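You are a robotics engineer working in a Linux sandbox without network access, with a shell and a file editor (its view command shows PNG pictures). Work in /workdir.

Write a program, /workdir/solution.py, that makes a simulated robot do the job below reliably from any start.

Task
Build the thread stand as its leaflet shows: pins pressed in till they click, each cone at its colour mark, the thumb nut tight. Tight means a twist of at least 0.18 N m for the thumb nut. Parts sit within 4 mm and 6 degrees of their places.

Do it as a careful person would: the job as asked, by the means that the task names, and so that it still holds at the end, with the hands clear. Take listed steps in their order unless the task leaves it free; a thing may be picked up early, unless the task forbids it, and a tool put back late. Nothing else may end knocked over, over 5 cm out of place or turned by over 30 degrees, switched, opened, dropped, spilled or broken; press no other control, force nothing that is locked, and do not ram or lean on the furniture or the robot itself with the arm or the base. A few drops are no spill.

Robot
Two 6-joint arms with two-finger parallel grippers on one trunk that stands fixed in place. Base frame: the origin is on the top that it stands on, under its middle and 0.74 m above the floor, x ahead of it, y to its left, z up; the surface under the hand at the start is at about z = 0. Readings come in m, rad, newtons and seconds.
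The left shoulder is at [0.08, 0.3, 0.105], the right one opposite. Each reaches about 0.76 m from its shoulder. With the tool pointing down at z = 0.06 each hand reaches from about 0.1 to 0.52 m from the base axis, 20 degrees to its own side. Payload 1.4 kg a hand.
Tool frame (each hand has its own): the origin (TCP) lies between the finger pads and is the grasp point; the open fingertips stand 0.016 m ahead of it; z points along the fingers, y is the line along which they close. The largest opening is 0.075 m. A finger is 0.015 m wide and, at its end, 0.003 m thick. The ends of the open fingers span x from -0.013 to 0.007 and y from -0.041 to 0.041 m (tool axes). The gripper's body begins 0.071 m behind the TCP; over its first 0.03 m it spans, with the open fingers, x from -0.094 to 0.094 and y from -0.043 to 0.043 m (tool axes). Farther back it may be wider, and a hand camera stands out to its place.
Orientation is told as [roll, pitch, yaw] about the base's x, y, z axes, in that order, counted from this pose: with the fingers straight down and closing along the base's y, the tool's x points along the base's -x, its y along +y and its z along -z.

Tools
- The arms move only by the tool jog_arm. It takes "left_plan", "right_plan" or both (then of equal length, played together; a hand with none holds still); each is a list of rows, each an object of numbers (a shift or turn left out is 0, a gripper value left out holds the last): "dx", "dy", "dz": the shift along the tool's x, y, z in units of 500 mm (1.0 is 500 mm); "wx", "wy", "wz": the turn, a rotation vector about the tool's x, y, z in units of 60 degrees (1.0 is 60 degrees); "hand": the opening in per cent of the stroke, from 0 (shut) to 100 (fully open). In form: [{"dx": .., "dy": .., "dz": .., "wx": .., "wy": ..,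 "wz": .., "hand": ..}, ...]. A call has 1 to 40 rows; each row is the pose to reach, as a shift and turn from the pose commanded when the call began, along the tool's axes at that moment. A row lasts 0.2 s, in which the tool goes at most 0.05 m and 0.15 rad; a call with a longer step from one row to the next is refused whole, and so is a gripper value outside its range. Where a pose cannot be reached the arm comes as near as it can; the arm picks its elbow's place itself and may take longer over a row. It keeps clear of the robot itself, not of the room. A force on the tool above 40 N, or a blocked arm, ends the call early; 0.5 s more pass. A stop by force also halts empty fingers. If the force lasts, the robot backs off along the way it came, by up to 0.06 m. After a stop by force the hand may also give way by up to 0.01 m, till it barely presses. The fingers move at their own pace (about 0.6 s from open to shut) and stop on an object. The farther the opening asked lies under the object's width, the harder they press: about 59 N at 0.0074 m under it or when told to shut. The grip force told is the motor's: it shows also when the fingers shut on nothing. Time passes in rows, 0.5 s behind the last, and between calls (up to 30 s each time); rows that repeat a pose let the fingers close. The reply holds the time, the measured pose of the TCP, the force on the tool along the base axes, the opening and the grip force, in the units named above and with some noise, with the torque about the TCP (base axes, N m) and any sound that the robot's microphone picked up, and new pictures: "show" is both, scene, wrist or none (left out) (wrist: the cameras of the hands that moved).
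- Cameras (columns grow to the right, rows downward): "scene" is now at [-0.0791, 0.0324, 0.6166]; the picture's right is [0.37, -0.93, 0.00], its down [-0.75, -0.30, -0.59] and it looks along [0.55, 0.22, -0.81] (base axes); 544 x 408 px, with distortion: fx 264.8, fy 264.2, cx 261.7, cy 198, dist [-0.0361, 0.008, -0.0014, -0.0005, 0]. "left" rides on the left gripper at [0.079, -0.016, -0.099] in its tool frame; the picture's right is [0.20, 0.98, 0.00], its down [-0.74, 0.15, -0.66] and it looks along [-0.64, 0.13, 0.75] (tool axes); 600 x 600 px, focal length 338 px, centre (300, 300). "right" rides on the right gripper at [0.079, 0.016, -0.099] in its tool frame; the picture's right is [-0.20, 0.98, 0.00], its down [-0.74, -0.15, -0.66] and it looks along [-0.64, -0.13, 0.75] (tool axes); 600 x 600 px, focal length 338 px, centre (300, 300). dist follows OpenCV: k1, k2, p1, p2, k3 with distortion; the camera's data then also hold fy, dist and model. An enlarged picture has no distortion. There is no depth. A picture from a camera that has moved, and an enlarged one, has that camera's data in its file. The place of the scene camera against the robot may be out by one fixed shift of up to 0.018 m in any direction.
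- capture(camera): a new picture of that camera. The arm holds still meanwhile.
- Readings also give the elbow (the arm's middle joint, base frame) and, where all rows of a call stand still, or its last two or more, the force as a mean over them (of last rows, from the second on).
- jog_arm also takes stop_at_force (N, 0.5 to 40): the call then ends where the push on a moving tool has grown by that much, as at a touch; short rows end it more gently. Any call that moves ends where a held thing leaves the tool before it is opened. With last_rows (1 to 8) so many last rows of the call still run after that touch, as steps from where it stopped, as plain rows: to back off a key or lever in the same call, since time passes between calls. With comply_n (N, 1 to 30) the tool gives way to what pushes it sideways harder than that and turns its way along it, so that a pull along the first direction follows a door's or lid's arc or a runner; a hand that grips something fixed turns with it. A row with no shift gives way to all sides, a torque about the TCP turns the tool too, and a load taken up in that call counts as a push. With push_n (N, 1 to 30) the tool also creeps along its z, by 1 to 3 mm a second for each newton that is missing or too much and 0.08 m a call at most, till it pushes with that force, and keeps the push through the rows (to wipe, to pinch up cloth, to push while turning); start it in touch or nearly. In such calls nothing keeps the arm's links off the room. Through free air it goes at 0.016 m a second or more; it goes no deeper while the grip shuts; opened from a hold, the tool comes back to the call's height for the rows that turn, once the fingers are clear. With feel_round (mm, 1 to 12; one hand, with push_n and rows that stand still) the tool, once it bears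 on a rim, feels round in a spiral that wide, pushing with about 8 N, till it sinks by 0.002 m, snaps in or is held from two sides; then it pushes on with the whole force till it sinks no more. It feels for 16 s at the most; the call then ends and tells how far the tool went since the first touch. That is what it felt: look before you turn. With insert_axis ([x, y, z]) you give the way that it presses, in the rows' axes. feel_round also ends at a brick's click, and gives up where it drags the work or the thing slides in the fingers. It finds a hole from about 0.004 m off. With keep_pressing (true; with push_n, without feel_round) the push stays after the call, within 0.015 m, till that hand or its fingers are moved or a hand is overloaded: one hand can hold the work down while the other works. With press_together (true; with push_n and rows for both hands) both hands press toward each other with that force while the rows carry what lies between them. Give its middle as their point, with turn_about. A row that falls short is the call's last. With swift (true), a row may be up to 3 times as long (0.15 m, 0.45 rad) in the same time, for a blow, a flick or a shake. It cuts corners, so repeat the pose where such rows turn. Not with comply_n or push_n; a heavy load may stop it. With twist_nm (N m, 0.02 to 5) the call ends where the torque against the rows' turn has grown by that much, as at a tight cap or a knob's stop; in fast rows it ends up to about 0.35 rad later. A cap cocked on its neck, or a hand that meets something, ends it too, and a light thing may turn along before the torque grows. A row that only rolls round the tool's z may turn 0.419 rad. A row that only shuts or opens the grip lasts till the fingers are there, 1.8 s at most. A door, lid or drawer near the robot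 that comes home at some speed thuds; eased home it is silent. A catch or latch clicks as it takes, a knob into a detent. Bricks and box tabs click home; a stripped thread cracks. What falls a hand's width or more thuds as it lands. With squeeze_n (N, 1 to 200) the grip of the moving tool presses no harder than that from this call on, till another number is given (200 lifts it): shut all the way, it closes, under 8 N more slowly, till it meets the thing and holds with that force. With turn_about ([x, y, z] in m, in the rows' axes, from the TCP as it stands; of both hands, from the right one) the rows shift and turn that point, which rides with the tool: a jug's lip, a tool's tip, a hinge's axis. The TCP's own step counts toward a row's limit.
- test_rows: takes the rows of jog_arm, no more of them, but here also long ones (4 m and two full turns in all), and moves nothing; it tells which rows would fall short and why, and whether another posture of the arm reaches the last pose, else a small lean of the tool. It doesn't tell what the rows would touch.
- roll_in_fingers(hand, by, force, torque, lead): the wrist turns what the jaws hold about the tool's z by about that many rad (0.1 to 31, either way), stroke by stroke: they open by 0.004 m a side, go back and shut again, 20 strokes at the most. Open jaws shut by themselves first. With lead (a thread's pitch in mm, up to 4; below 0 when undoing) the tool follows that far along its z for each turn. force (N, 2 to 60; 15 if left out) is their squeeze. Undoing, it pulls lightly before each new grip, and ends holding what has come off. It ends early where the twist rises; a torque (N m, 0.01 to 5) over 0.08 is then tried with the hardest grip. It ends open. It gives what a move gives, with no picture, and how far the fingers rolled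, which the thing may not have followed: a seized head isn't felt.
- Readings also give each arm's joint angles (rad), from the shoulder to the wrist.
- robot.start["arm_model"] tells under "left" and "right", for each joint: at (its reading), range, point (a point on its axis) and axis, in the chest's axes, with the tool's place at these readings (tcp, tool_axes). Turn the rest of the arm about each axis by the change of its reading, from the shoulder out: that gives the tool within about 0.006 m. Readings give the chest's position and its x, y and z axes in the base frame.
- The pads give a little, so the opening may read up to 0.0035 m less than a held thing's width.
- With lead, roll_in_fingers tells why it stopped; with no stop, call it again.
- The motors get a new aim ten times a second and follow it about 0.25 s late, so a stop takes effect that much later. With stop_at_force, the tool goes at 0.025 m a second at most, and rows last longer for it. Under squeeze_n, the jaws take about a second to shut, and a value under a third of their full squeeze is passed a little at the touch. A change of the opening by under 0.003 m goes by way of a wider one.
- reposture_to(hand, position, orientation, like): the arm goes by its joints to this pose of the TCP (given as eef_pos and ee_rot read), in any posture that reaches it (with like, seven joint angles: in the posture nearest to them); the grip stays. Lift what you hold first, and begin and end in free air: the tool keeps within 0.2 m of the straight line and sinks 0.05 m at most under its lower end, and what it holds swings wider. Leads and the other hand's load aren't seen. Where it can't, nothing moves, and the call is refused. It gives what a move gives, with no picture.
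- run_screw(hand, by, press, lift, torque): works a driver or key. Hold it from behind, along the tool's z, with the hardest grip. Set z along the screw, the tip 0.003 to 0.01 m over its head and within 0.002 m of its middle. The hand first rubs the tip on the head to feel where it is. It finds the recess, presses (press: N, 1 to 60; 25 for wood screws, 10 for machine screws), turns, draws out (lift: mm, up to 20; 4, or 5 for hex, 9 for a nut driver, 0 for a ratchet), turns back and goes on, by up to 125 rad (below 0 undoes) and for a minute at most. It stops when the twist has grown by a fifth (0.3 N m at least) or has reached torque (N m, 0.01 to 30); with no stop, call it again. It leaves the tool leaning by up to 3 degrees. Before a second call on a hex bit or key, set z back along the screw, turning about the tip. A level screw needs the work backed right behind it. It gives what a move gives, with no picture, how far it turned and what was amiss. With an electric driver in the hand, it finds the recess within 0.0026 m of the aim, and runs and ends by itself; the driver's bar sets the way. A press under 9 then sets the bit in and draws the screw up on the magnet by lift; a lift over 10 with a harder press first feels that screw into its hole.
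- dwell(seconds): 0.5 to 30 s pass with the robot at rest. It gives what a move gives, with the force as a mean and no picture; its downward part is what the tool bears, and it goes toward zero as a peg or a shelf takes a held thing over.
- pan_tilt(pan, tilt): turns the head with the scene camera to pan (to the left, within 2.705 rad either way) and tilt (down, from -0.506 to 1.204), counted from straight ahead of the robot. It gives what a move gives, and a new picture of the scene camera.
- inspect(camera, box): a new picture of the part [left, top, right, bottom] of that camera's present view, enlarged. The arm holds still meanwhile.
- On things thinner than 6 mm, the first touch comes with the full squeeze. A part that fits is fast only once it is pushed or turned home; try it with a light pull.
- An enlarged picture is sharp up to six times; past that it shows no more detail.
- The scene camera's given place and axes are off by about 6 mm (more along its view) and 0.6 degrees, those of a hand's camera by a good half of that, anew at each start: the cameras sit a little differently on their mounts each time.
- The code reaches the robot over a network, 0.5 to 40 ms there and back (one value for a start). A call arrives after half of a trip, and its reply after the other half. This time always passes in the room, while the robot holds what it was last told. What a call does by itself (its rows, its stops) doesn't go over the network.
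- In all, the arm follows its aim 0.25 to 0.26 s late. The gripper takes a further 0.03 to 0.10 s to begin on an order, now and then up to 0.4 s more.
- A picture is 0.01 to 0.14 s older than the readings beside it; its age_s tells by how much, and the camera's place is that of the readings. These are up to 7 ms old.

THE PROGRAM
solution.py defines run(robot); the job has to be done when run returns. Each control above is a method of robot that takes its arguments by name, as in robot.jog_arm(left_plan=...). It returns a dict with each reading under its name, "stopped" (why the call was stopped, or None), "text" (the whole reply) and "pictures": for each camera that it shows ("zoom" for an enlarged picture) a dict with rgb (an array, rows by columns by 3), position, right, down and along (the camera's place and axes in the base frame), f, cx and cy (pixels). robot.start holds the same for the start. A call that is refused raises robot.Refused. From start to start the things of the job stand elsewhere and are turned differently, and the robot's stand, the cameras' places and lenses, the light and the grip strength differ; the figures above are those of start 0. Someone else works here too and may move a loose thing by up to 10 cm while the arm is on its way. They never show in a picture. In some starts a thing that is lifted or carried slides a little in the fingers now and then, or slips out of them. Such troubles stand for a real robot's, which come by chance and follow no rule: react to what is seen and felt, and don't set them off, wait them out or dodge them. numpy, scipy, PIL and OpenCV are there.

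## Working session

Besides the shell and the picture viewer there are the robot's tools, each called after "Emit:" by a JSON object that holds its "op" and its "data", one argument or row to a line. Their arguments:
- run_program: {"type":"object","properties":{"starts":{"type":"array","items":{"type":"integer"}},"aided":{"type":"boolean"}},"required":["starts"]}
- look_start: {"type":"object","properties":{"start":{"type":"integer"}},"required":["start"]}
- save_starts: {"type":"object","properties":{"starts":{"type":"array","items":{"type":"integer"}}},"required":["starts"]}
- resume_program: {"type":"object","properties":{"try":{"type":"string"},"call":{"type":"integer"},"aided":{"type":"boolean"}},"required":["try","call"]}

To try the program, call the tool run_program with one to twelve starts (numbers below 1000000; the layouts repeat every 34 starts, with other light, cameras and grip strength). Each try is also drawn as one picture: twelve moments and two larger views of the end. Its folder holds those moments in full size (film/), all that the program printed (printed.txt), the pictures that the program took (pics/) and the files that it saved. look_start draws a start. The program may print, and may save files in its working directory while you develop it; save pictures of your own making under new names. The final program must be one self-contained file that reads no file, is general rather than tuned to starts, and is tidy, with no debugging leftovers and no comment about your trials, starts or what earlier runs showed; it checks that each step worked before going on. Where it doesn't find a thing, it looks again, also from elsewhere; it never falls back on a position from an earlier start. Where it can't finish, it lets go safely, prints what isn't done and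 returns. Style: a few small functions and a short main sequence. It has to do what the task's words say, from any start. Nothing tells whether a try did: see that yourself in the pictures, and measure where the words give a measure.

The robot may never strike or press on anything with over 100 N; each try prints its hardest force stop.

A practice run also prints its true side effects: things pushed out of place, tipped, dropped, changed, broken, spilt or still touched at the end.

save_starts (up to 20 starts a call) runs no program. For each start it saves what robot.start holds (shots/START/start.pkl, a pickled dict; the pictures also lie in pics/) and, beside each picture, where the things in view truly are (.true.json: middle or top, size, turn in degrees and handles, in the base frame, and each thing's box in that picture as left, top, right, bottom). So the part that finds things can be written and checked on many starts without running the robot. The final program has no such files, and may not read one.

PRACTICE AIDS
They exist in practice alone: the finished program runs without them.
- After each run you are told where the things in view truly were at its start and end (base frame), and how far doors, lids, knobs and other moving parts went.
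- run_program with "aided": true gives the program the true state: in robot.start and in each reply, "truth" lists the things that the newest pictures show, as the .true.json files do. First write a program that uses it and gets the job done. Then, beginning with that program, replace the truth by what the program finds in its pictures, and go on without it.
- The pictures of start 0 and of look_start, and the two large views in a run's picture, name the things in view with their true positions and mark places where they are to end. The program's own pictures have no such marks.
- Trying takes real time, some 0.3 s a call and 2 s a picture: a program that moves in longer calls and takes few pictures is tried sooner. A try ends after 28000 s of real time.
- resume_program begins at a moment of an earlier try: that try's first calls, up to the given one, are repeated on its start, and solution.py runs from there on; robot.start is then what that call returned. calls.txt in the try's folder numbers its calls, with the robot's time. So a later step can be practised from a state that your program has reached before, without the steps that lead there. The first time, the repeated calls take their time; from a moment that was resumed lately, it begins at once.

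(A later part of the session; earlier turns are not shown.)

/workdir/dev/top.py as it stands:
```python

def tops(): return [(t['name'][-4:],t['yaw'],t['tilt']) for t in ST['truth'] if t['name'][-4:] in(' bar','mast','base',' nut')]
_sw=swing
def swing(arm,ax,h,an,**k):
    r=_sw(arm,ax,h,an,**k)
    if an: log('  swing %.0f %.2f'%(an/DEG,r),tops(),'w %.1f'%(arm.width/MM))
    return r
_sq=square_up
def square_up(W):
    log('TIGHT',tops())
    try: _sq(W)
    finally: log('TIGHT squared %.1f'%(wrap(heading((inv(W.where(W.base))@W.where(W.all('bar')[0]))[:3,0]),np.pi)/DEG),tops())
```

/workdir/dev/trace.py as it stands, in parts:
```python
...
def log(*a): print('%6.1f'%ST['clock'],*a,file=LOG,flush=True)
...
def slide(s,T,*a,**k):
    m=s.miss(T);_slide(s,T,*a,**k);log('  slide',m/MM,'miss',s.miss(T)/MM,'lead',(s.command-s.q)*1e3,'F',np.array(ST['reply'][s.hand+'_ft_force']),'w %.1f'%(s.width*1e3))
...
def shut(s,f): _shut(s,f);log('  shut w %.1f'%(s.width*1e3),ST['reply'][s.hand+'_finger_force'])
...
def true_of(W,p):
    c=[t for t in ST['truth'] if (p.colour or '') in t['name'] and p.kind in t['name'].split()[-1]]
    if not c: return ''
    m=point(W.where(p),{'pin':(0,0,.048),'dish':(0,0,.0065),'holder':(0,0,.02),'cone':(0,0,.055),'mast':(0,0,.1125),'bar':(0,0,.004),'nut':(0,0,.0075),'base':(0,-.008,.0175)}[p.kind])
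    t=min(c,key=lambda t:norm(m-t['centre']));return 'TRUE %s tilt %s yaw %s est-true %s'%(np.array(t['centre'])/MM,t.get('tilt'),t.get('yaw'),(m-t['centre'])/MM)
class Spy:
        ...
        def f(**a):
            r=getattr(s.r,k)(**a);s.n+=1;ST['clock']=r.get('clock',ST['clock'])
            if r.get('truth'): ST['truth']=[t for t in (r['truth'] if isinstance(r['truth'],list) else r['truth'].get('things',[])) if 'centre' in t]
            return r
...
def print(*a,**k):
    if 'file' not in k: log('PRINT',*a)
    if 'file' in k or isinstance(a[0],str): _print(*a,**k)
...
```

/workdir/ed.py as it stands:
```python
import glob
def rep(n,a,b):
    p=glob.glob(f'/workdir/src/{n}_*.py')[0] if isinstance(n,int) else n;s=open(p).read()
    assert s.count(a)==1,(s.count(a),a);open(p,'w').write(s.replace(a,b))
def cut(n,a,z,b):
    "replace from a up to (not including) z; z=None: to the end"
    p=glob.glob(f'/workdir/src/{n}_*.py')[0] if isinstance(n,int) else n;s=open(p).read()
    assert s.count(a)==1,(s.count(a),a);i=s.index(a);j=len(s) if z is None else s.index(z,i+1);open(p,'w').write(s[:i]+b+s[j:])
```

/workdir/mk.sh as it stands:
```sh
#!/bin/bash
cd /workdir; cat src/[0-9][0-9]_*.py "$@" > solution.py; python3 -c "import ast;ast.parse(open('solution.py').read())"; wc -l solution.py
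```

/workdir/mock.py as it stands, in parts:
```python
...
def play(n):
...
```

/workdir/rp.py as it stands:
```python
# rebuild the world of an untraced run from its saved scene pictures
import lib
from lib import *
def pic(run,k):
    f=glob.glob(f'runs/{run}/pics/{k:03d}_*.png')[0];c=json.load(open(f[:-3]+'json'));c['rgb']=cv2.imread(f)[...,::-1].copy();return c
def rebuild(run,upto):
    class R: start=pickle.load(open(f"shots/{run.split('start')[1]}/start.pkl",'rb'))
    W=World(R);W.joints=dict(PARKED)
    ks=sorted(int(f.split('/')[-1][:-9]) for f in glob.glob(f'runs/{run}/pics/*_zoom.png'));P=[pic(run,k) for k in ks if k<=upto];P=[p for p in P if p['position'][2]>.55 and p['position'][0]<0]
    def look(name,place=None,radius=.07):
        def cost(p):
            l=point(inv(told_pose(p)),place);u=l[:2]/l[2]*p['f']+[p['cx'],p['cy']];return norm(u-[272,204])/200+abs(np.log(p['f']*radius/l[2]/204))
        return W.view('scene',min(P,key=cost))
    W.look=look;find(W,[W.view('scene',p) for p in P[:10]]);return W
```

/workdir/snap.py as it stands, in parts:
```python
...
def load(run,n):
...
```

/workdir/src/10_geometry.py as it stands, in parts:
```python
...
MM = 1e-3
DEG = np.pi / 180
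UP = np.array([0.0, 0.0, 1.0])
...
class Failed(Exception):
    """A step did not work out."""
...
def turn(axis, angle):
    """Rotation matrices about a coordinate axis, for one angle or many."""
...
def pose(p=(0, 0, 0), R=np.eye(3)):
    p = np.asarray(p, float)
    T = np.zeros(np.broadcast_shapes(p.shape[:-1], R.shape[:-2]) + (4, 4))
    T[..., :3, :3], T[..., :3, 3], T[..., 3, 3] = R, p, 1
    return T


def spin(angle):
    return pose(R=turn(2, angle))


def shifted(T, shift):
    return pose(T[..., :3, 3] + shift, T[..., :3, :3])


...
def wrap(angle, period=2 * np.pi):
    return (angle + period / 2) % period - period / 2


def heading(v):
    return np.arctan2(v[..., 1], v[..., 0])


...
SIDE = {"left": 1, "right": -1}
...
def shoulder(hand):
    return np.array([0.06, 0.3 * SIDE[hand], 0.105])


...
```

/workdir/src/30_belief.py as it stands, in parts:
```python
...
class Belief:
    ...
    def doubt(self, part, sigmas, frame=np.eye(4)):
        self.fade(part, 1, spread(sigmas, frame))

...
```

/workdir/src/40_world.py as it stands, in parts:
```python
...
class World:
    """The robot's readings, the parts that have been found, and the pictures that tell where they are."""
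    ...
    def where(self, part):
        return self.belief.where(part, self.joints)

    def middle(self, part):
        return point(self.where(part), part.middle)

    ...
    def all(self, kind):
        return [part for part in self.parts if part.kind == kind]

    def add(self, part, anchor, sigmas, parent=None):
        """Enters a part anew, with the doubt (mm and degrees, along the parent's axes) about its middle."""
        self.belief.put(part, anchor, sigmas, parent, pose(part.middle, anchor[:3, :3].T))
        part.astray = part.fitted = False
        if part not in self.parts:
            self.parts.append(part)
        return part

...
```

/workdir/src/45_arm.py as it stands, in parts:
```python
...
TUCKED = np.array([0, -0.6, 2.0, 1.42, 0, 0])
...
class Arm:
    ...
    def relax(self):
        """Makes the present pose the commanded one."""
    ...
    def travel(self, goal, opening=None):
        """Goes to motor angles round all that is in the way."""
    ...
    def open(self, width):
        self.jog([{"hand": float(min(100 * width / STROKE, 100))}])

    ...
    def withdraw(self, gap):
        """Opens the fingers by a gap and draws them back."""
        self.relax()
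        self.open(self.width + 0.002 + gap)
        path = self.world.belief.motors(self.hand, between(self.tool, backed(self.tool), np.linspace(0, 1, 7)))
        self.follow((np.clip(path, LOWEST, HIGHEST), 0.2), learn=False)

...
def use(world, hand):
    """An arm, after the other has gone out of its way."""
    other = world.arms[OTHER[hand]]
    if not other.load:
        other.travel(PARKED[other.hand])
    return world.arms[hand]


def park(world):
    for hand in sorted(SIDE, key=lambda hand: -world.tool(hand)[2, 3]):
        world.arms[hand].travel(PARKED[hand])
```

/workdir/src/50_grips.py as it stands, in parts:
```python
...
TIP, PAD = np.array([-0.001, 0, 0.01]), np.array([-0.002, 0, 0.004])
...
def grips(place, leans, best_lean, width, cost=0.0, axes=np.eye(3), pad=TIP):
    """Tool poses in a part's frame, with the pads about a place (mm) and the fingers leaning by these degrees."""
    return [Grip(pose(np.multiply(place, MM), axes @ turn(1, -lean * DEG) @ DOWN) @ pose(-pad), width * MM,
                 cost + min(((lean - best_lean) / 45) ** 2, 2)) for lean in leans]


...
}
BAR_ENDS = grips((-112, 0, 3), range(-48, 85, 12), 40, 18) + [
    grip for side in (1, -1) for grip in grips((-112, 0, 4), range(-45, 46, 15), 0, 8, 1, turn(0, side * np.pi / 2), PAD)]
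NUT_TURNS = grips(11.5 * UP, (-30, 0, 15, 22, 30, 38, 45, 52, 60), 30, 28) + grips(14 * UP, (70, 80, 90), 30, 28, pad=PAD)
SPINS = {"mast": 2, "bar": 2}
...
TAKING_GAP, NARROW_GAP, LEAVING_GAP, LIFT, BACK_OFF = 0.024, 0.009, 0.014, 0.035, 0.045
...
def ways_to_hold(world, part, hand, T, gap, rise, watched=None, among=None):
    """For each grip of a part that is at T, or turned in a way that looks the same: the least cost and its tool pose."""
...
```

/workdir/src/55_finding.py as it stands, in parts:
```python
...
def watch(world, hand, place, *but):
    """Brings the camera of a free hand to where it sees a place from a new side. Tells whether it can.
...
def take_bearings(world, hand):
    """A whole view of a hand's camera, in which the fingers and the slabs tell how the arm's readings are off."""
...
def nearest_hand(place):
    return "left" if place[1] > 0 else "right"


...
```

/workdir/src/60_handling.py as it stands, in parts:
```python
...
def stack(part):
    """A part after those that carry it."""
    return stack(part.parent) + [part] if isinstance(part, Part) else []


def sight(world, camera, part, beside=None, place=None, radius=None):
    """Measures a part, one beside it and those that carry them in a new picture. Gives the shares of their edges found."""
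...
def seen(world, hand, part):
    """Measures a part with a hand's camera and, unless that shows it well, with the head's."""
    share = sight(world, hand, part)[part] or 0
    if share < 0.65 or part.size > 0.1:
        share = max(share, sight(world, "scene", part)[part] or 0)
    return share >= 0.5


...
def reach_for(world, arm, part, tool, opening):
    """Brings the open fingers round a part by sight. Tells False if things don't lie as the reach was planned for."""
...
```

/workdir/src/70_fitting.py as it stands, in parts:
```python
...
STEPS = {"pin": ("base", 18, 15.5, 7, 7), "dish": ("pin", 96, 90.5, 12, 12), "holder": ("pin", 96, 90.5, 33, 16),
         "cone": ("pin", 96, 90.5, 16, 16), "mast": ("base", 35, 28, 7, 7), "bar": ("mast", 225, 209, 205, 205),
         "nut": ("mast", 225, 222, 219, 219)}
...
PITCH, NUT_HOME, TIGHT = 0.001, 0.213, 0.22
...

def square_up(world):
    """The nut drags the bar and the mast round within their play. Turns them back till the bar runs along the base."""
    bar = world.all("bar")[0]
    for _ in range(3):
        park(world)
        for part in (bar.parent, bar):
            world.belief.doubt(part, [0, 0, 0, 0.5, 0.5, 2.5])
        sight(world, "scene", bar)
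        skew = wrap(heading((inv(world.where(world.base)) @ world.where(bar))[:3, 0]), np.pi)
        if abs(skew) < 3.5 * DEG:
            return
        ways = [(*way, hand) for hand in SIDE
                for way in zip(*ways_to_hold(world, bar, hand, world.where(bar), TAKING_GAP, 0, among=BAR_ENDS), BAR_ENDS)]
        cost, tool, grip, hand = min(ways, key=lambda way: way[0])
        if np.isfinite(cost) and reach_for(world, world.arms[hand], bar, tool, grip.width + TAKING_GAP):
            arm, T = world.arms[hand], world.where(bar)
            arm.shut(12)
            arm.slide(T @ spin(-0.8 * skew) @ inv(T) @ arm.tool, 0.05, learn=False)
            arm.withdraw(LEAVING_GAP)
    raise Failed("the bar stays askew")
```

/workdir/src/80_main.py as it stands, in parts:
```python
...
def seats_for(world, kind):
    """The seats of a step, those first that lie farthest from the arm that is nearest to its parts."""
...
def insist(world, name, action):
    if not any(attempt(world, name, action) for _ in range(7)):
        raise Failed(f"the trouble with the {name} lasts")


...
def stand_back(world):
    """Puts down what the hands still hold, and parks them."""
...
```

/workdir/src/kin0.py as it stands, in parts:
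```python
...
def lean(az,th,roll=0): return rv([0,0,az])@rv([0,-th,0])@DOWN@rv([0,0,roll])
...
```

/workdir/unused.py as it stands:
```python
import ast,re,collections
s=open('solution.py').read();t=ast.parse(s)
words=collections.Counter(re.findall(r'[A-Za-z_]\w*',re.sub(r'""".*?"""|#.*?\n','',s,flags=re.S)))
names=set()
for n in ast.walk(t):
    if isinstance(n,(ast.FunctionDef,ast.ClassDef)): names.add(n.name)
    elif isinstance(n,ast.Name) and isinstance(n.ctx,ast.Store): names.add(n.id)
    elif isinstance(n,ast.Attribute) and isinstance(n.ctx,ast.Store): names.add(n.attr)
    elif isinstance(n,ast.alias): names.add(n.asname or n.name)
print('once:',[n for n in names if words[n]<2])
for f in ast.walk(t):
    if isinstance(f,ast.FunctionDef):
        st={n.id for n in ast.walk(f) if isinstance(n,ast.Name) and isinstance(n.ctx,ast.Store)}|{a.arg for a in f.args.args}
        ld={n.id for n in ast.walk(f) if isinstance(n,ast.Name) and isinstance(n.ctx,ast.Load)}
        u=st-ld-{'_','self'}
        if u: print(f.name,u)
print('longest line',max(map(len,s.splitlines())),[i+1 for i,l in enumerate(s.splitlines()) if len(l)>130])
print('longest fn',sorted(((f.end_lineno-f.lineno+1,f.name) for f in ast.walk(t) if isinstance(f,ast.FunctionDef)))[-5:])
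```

```bash
cd /workdir && export OMP_NUM_THREADS=1 OPENBLAS_NUM_THREADS=1 && cat > e.py <<'E'
from ed import *
rep(50,'''BAR_ENDS = grips((-112, 0, 3), range(-48, 85, 12), 40, 18) + [
    grip for side in (1, -1) for grip in grips((-112, 0, 4), range(-45, 46, 15), 0, 8, 1, turn(0, side * np.pi / 2), PAD)]
''','''BAR_ENDS, BAR_MIDDLE = (grips((x, 0, 3), range(-48, 85, 12), 40, 18) + [
    grip for side in (1, -1) for grip in grips((x, 0, 4), range(-45, 46, 15), 0, 8, 1, turn(0, side * np.pi / 2), PAD)]
    for x in (-112, -34))
''')
cut(70,'def square_up(world):',None,'''def bar_errors(world, bar):
    """Looks how far the bar is turned against the base, and how far its middle is off the socket's axis."""
    park(world)
    for part in (bar.parent, bar):
        world.belief.doubt(part, [0, 0, 0, 0.7, 0.7, 2.5])
    if (sight(world, "scene", bar)[bar] or 0) < 0.5:
        hand = nearest_hand(world.middle(bar))
        if not (watch(world, hand, world.middle(bar), *world.all("nut"), *stack(bar)) and seen(world, hand, bar)):
            raise Failed("the bar can't be seen")
    base, T = world.where(world.base), world.where(bar)
    return wrap(heading(T[:3, 0]) - heading(base[:3, 0]), np.pi), (T - base)[:3, 3] * [1, 1, 0]


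def square_up(world):
    """The nut drags the bar and the mast along within their play. Takes them back till the bar runs over the pins."""
    bar = world.all("bar")[0]
    for _ in range(4):
        skew, aside = bar_errors(world, bar)
        if abs(skew) < 3.5 * DEG and norm(aside) < 0.003:
            return
        among = BAR_ENDS if norm(aside) < 0.003 or world.troubles % 2 else BAR_MIDDLE
        ways = [(*way, hand) for hand in SIDE
                for way in zip(*ways_to_hold(world, bar, hand, world.where(bar), TAKING_GAP, 0, among=among), among)]
        cost, tool, grip, hand = min(ways, key=lambda way: way[0])
        if np.isfinite(cost) and reach_for(world, use(world, hand), bar, tool, grip.width + TAKING_GAP):
            arm, T = world.arms[hand], world.where(bar)
            arm.shut(12)
            arm.slide(shifted(T @ spin(-0.8 * skew) @ inv(T) @ arm.tool, -aside), 0.05, learn=False)
            arm.withdraw(LEAVING_GAP)
    raise Failed("the bar stays askew")


''')
E
python3 e.py && tail -c 200 src/70_fitting.py | cat -A | tail -5; tail -c 100 bak/src_032/70_fitting.py | cat -A | tail -4
cat > c.py <<'E'
from rp import *
import base64,zlib
W=rebuild('032_start103',30);B=W.belief
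S=dict(slabs={p.kind:W.where(p) for p in W.parts if p.kind in('base','rack','board')},scene={k:B[k] for k in B.slots if isinstance(k,tuple) and k[0]=='scene'})
open('dev/lean.py','w').write('import pickle,base64,zlib\nBLOB="%s"\n'%base64.b64encode(zlib.compress(pickle.dumps(S))).decode()+'''
def _run(robot):
    S=pickle.loads(zlib.decompress(base64.b64decode(BLOB)))
    r=robot.dwell(seconds=0.5);r['pictures']={c:robot.capture(camera=c)['pictures'][c] for c in('scene','left','right')}
    class R:
        start=r;Refused=robot.Refused
        def __getattr__(s,k): return getattr(robot,k)
    W=World(R());B=W.belief
    for k,x in S['scene'].items(): B.x[B.slots[k]]=x
    for p in W.kit[:3]: W.add(p,S['slabs'][p.kind],[3,3,0,0,0,1])
    for a in W.arms.values(): a.relax()
    W.colours=['yellow','green','red','blue']
    for kind in STEPS:
        for seat in seats_for(W,kind):
            p=next(p for p in W.kit if p.name==seat.name and p not in W.parts)
            W.add(p,seat.local if kind!='nut' else pose(NUT_HOME*UP),[.5,.5,.2,.5,.5,2],seat.support);p.fitted=True;W.seats.append(seat)
    for p in W.kit[:3]: sight(W,'scene',p)
    for hand,side in SIDE.items():
        use(W,hand).travel(TUCKED+[heading(W.middle(W.base)-shoulder(hand))-0.4*side,0,0,0,0,0],.075)
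        take_bearings(W,hand);bar=W.all('bar')[0]
        for _ in range(2):
            watch(W,hand,W.middle(W.all('cone')[1]),W.all('cone')[1]);take_bearings(W,hand);sight(W,hand,W.all('cone')[1])
    insist(W,'bar',square_up);stand_back(W)
''')
E
python3 c.py; cat >> dev/top.py <<'E'
_be=bar_errors
def bar_errors(W,b):
    r=_be(W,b);log('TIGHT errors %.1f'%(r[0]/DEG),r[1]/MM,true_of(W,b));return r
E
./mk.sh dev/trace.py dev/top.py dev/lean.py; python3 -c "import solution" ; rm -rf ov log.txt fits.pkl
cat > d.py <<'E'
from snap import *
for r in sorted(glob.glob('runs/031_*')+glob.glob('runs/027_*')):
    run=r[5:];n=max(int(f[-7:-4]) for f in glob.glob(r+'/ov/*.pkl'))
    W,v=load(run,n);bar=W.all('bar')[0];out=[]
    for among in (BAR_ENDS,BAR_MIDDLE):
        ways=[(*way,hand) for hand in SIDE for way in zip(*ways_to_hold(W,bar,hand,W.where(bar),TAKING_GAP,0,among=among),among)]
        c,t,g,h=min(ways,key=lambda w:w[0]);out.append('%.1f %s w%.0f'%(c,h,g.width/MM))
    print(run,out)
E
python3 d.py
```

```text
            arm.slide(shifted(T @ spin(-0.8 * skew) @ inv(T) @ arm.tool, -aside), 0.05, learn=False)$
            arm.withdraw(LEAVING_GAP)$
    raise Failed("the bar stays askew")$
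$
$
            arm.withdraw(LEAVING_GAP)$
    raise Failed("the bar stays askew")$
$
$
2547 solution.py
027_start58 ['0.8 right w18', '1.1 right w18']
027_start60 ['1.2 right w18', '1.3 right w18']
027_start62 ['2.0 right w8', '1.0 left w18']
027_start63 ['2.0 right w8', '1.0 left w18']
027_start64 ['0.6 right w18', '0.8 right w18']
027_start65 ['2.1 right w8', '1.1 left w18']
027_start66 ['0.8 right w18', '1.1 right w18']
027_start67 ['0.9 left w18', '1.0 left w18']
027_start71 ['1.2 right w18', '1.4 right w18']
027_start72 ['1.7 right w18', '1.4 right w18']
027_start84 ['1.5 right w18', '1.2 right w18']
027_start87 ['1.1 right w18', '1.1 right w18']
031_start75 ['2.0 left w8', '1.2 right w18']
031_start76 ['0.9 left w18', '1.7 left w18']
031_start77 ['2.3 right w8', '3.5 left w8']
031_start79 ['2.2 right w8', '3.1 right w8']
031_start83 ['1.5 right w18', '1.4 right w18']
031_start86 ['2.4 right w8', '1.1 left w18']
031_start88 ['0.9 right w18', '1.3 right w18']
031_start89 ['2.3 right w8', '1.4 right w18']
031_start90 ['0.8 left w18', '1.2 left w18']
031_start91 ['1.2 left w18', '2.0 left w18']
031_start93 ['2.2 right w8', '1.4 right w18']
031_start95 ['2.0 right w8', '3.4 right w8']
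```

Emit:
{"op": "resume_program", "data": {
  "try": "032_start103",
  "call": 788,
  "aided": true
}}

```text
start 103: the program ran to its end; ended at 1480 s after 46 calls; force stops 0; side effects: none; picture: runs/034_start103/film.png
truly, at the start (base frame, m): thread stand base middle [0.315, 0.148, 0.018], turned -178.0 degrees; cone dish middle [0.16, 0.43, 0.007], turned 145.0 degrees; cone holder middle [0.192, -0.223, 0.02], turned -152.0 degrees; yellow thread cone middle [0.458, 0.38, 0.067], turned 90.0 degrees; cone dish middle [0.298, 0.392, 0.019], turned -22.0 degrees; cone holder middle [0.221, -0.098, 0.02], turned 145.0 degrees; green thread cone middle [0.291, 0.549, 0.055], turned 4.0 degrees; cone dish middle [0.381, 0.511, 0.016], turned 126.0 degrees; cone holder middle [0.469, -0.442, 0.02], turned 38.0 degrees; red thread cone middle [0.458, 0.468, 0.067], turned 90.0 degrees; cone dish middle [0.302, 0.293, 0.019], turned 111.0 degrees; blue thread cone middle [0.448, 0.307, 0.067], turned -95.0 degrees; steel mast middle [0.48, -0.355, 0.117], turned -90.0 degrees; thread guide bar middle [0.37, -0.168, 0.028], turned 0.0 degrees; spool pin middle [0.405, -0.22, 0.052], turned 90.0 degrees; spool pin middle [0.405, -0.27, 0.052], turned 90.0 degrees
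truly, at the end (base frame, m): thread stand base middle [0.315, 0.148, 0.018], turned -178.0 degrees; cone dish middle [0.185, 0.135, 0.026], turned -107.0 degrees; yellow thread cone middle [0.445, 0.147, 0.078], turned 85.0 degrees; cone dish middle [0.445, 0.145, 0.026], turned -66.0 degrees; green thread cone middle [0.366, 0.143, 0.078], turned -76.0 degrees; cone dish middle [0.264, 0.138, 0.026], turned 31.0 degrees; red thread cone middle [0.263, 0.139, 0.078], turned 34.0 degrees; cone dish middle [0.367, 0.142, 0.026], turned 68.0 degrees; blue thread cone middle [0.185, 0.134, 0.078], turned -123.0 degrees; steel mast middle [0.316, 0.139, 0.12], turned 2.0 degrees; thread guide bar middle [0.315, 0.139, 0.216], turned 2.0 degrees; thumb nut middle [0.316, 0.139, 0.227], turned 47.0 degrees; folded yellow t-shirt middle [0.595, -0.27, 0.651], turned -89.0 degrees; folded teal shorts middle [0.585, 0.378, 0.643], turned -89.0 degrees
clock 1480
```

```bash
cd /workdir && grep -v "travel\|see#" runs/034_start103/log.txt | sed 's/lead \[[^]]*\]//; s/  */ /g' | cut -c1-170 | tail -20
```

```text
1435.7 watch left green cone
1435.7 watch left green cone
1446.8 watch right green cone
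1446.8 watch right green cone
1446.8 TIGHT [('base', -178.0, 0), ('mast', 2.0, 2), (' bar', 2.0, 2), (' nut', 47.0, 2)]
1446.8 square_up
1454.1 TIGHT errors -0.4 [-0.5 5.4 0. ] TRUE [315. 145. 216.] tilt 2 yaw 2.0 est-true [-3. -7.1 -0.1]
1454.1 reach_for left bar
1465.0 approach miss [ 0.7 0.4 -0.9] 
1468.1 slide [ 12.7 0.2 -15.4] miss [ 0.4 0.2 -1. ] F [-0.7 -4.4 5.3] w 41.6
1470.4 shut w 17.5 15.5
1472.0 slide [ 0.5 -5.6 0. ] miss [ 0.9 -1.5 -0.1] F [-0.9 5.3 -6.1] w 17.5
1480.4 TIGHT errors -0.6 [-0.1 -0.4 0. ] TRUE [315. 139. 216.] tilt 0 yaw 2.0 est-true [-2.9 -6.6 -0. ]
1480.4 TIGHT squared -0.6 [('base', -178.0, 0), ('mast', 2.0, 0), (' bar', 2.0, 0), (' nut', 47.0, 0)]
```

```bash
cd /workdir && export OMP_NUM_THREADS=1 OPENBLAS_NUM_THREADS=1 && ./mk.sh && python3 unused.py | tail -3; cp -r src bak/src_034; awk '$2>1150{printf "%s ", ($4=="jog_arm"?"j":$4=="inspect"?"i":$4=="reposture_to"?"R@"int($2):$4=="capture"?"C":$4=="pan_tilt"?"P":$4)}' runs/032_start97/calls.txt | sed 's/j /j/g; s/i /i/g'; echo; cat pick.sh
```

```text
2391 solution.py
nut_edges {'colour'}
longest line 130 []
longest fn [(27, 'guesses'), (27, 'take_in'), (29, 'meetings'), (33, 'fit_edges'), (38, 'route')]
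jR@1151 jjiijjjiP ijjiijjjiijP iiijjiijjiijR@1197 jjiijjijjijjjR@1217 jP iiP iiP iiP iiiiP ijjijjijjjijiP ijjiijjiijR@1270 jjijjijjijjjjjjjjjjjjjjjjjjjjjjjjjjjjjjjjjjjjjjjjjjjjjjjjjjjjjjjjjjjjjjjjjjjjjjjjjjjjjjjjjjjjjjjjjjjjjjjjjjjjjjjjjjjjjjjjjjjjjjjjjjjjjjjjjR@1560 jjjjR@1566 R@1567 jjiji
#!/bin/bash
# pick.sh RUN FROM COUNT: picture files from a number on
ls runs/$1/pics/*.png | awk -F/ -v a=$2 '{n=$4+0; if (n>=a) print n, $0}' | sort -n | head -$3 | cut -d' ' -f2
```

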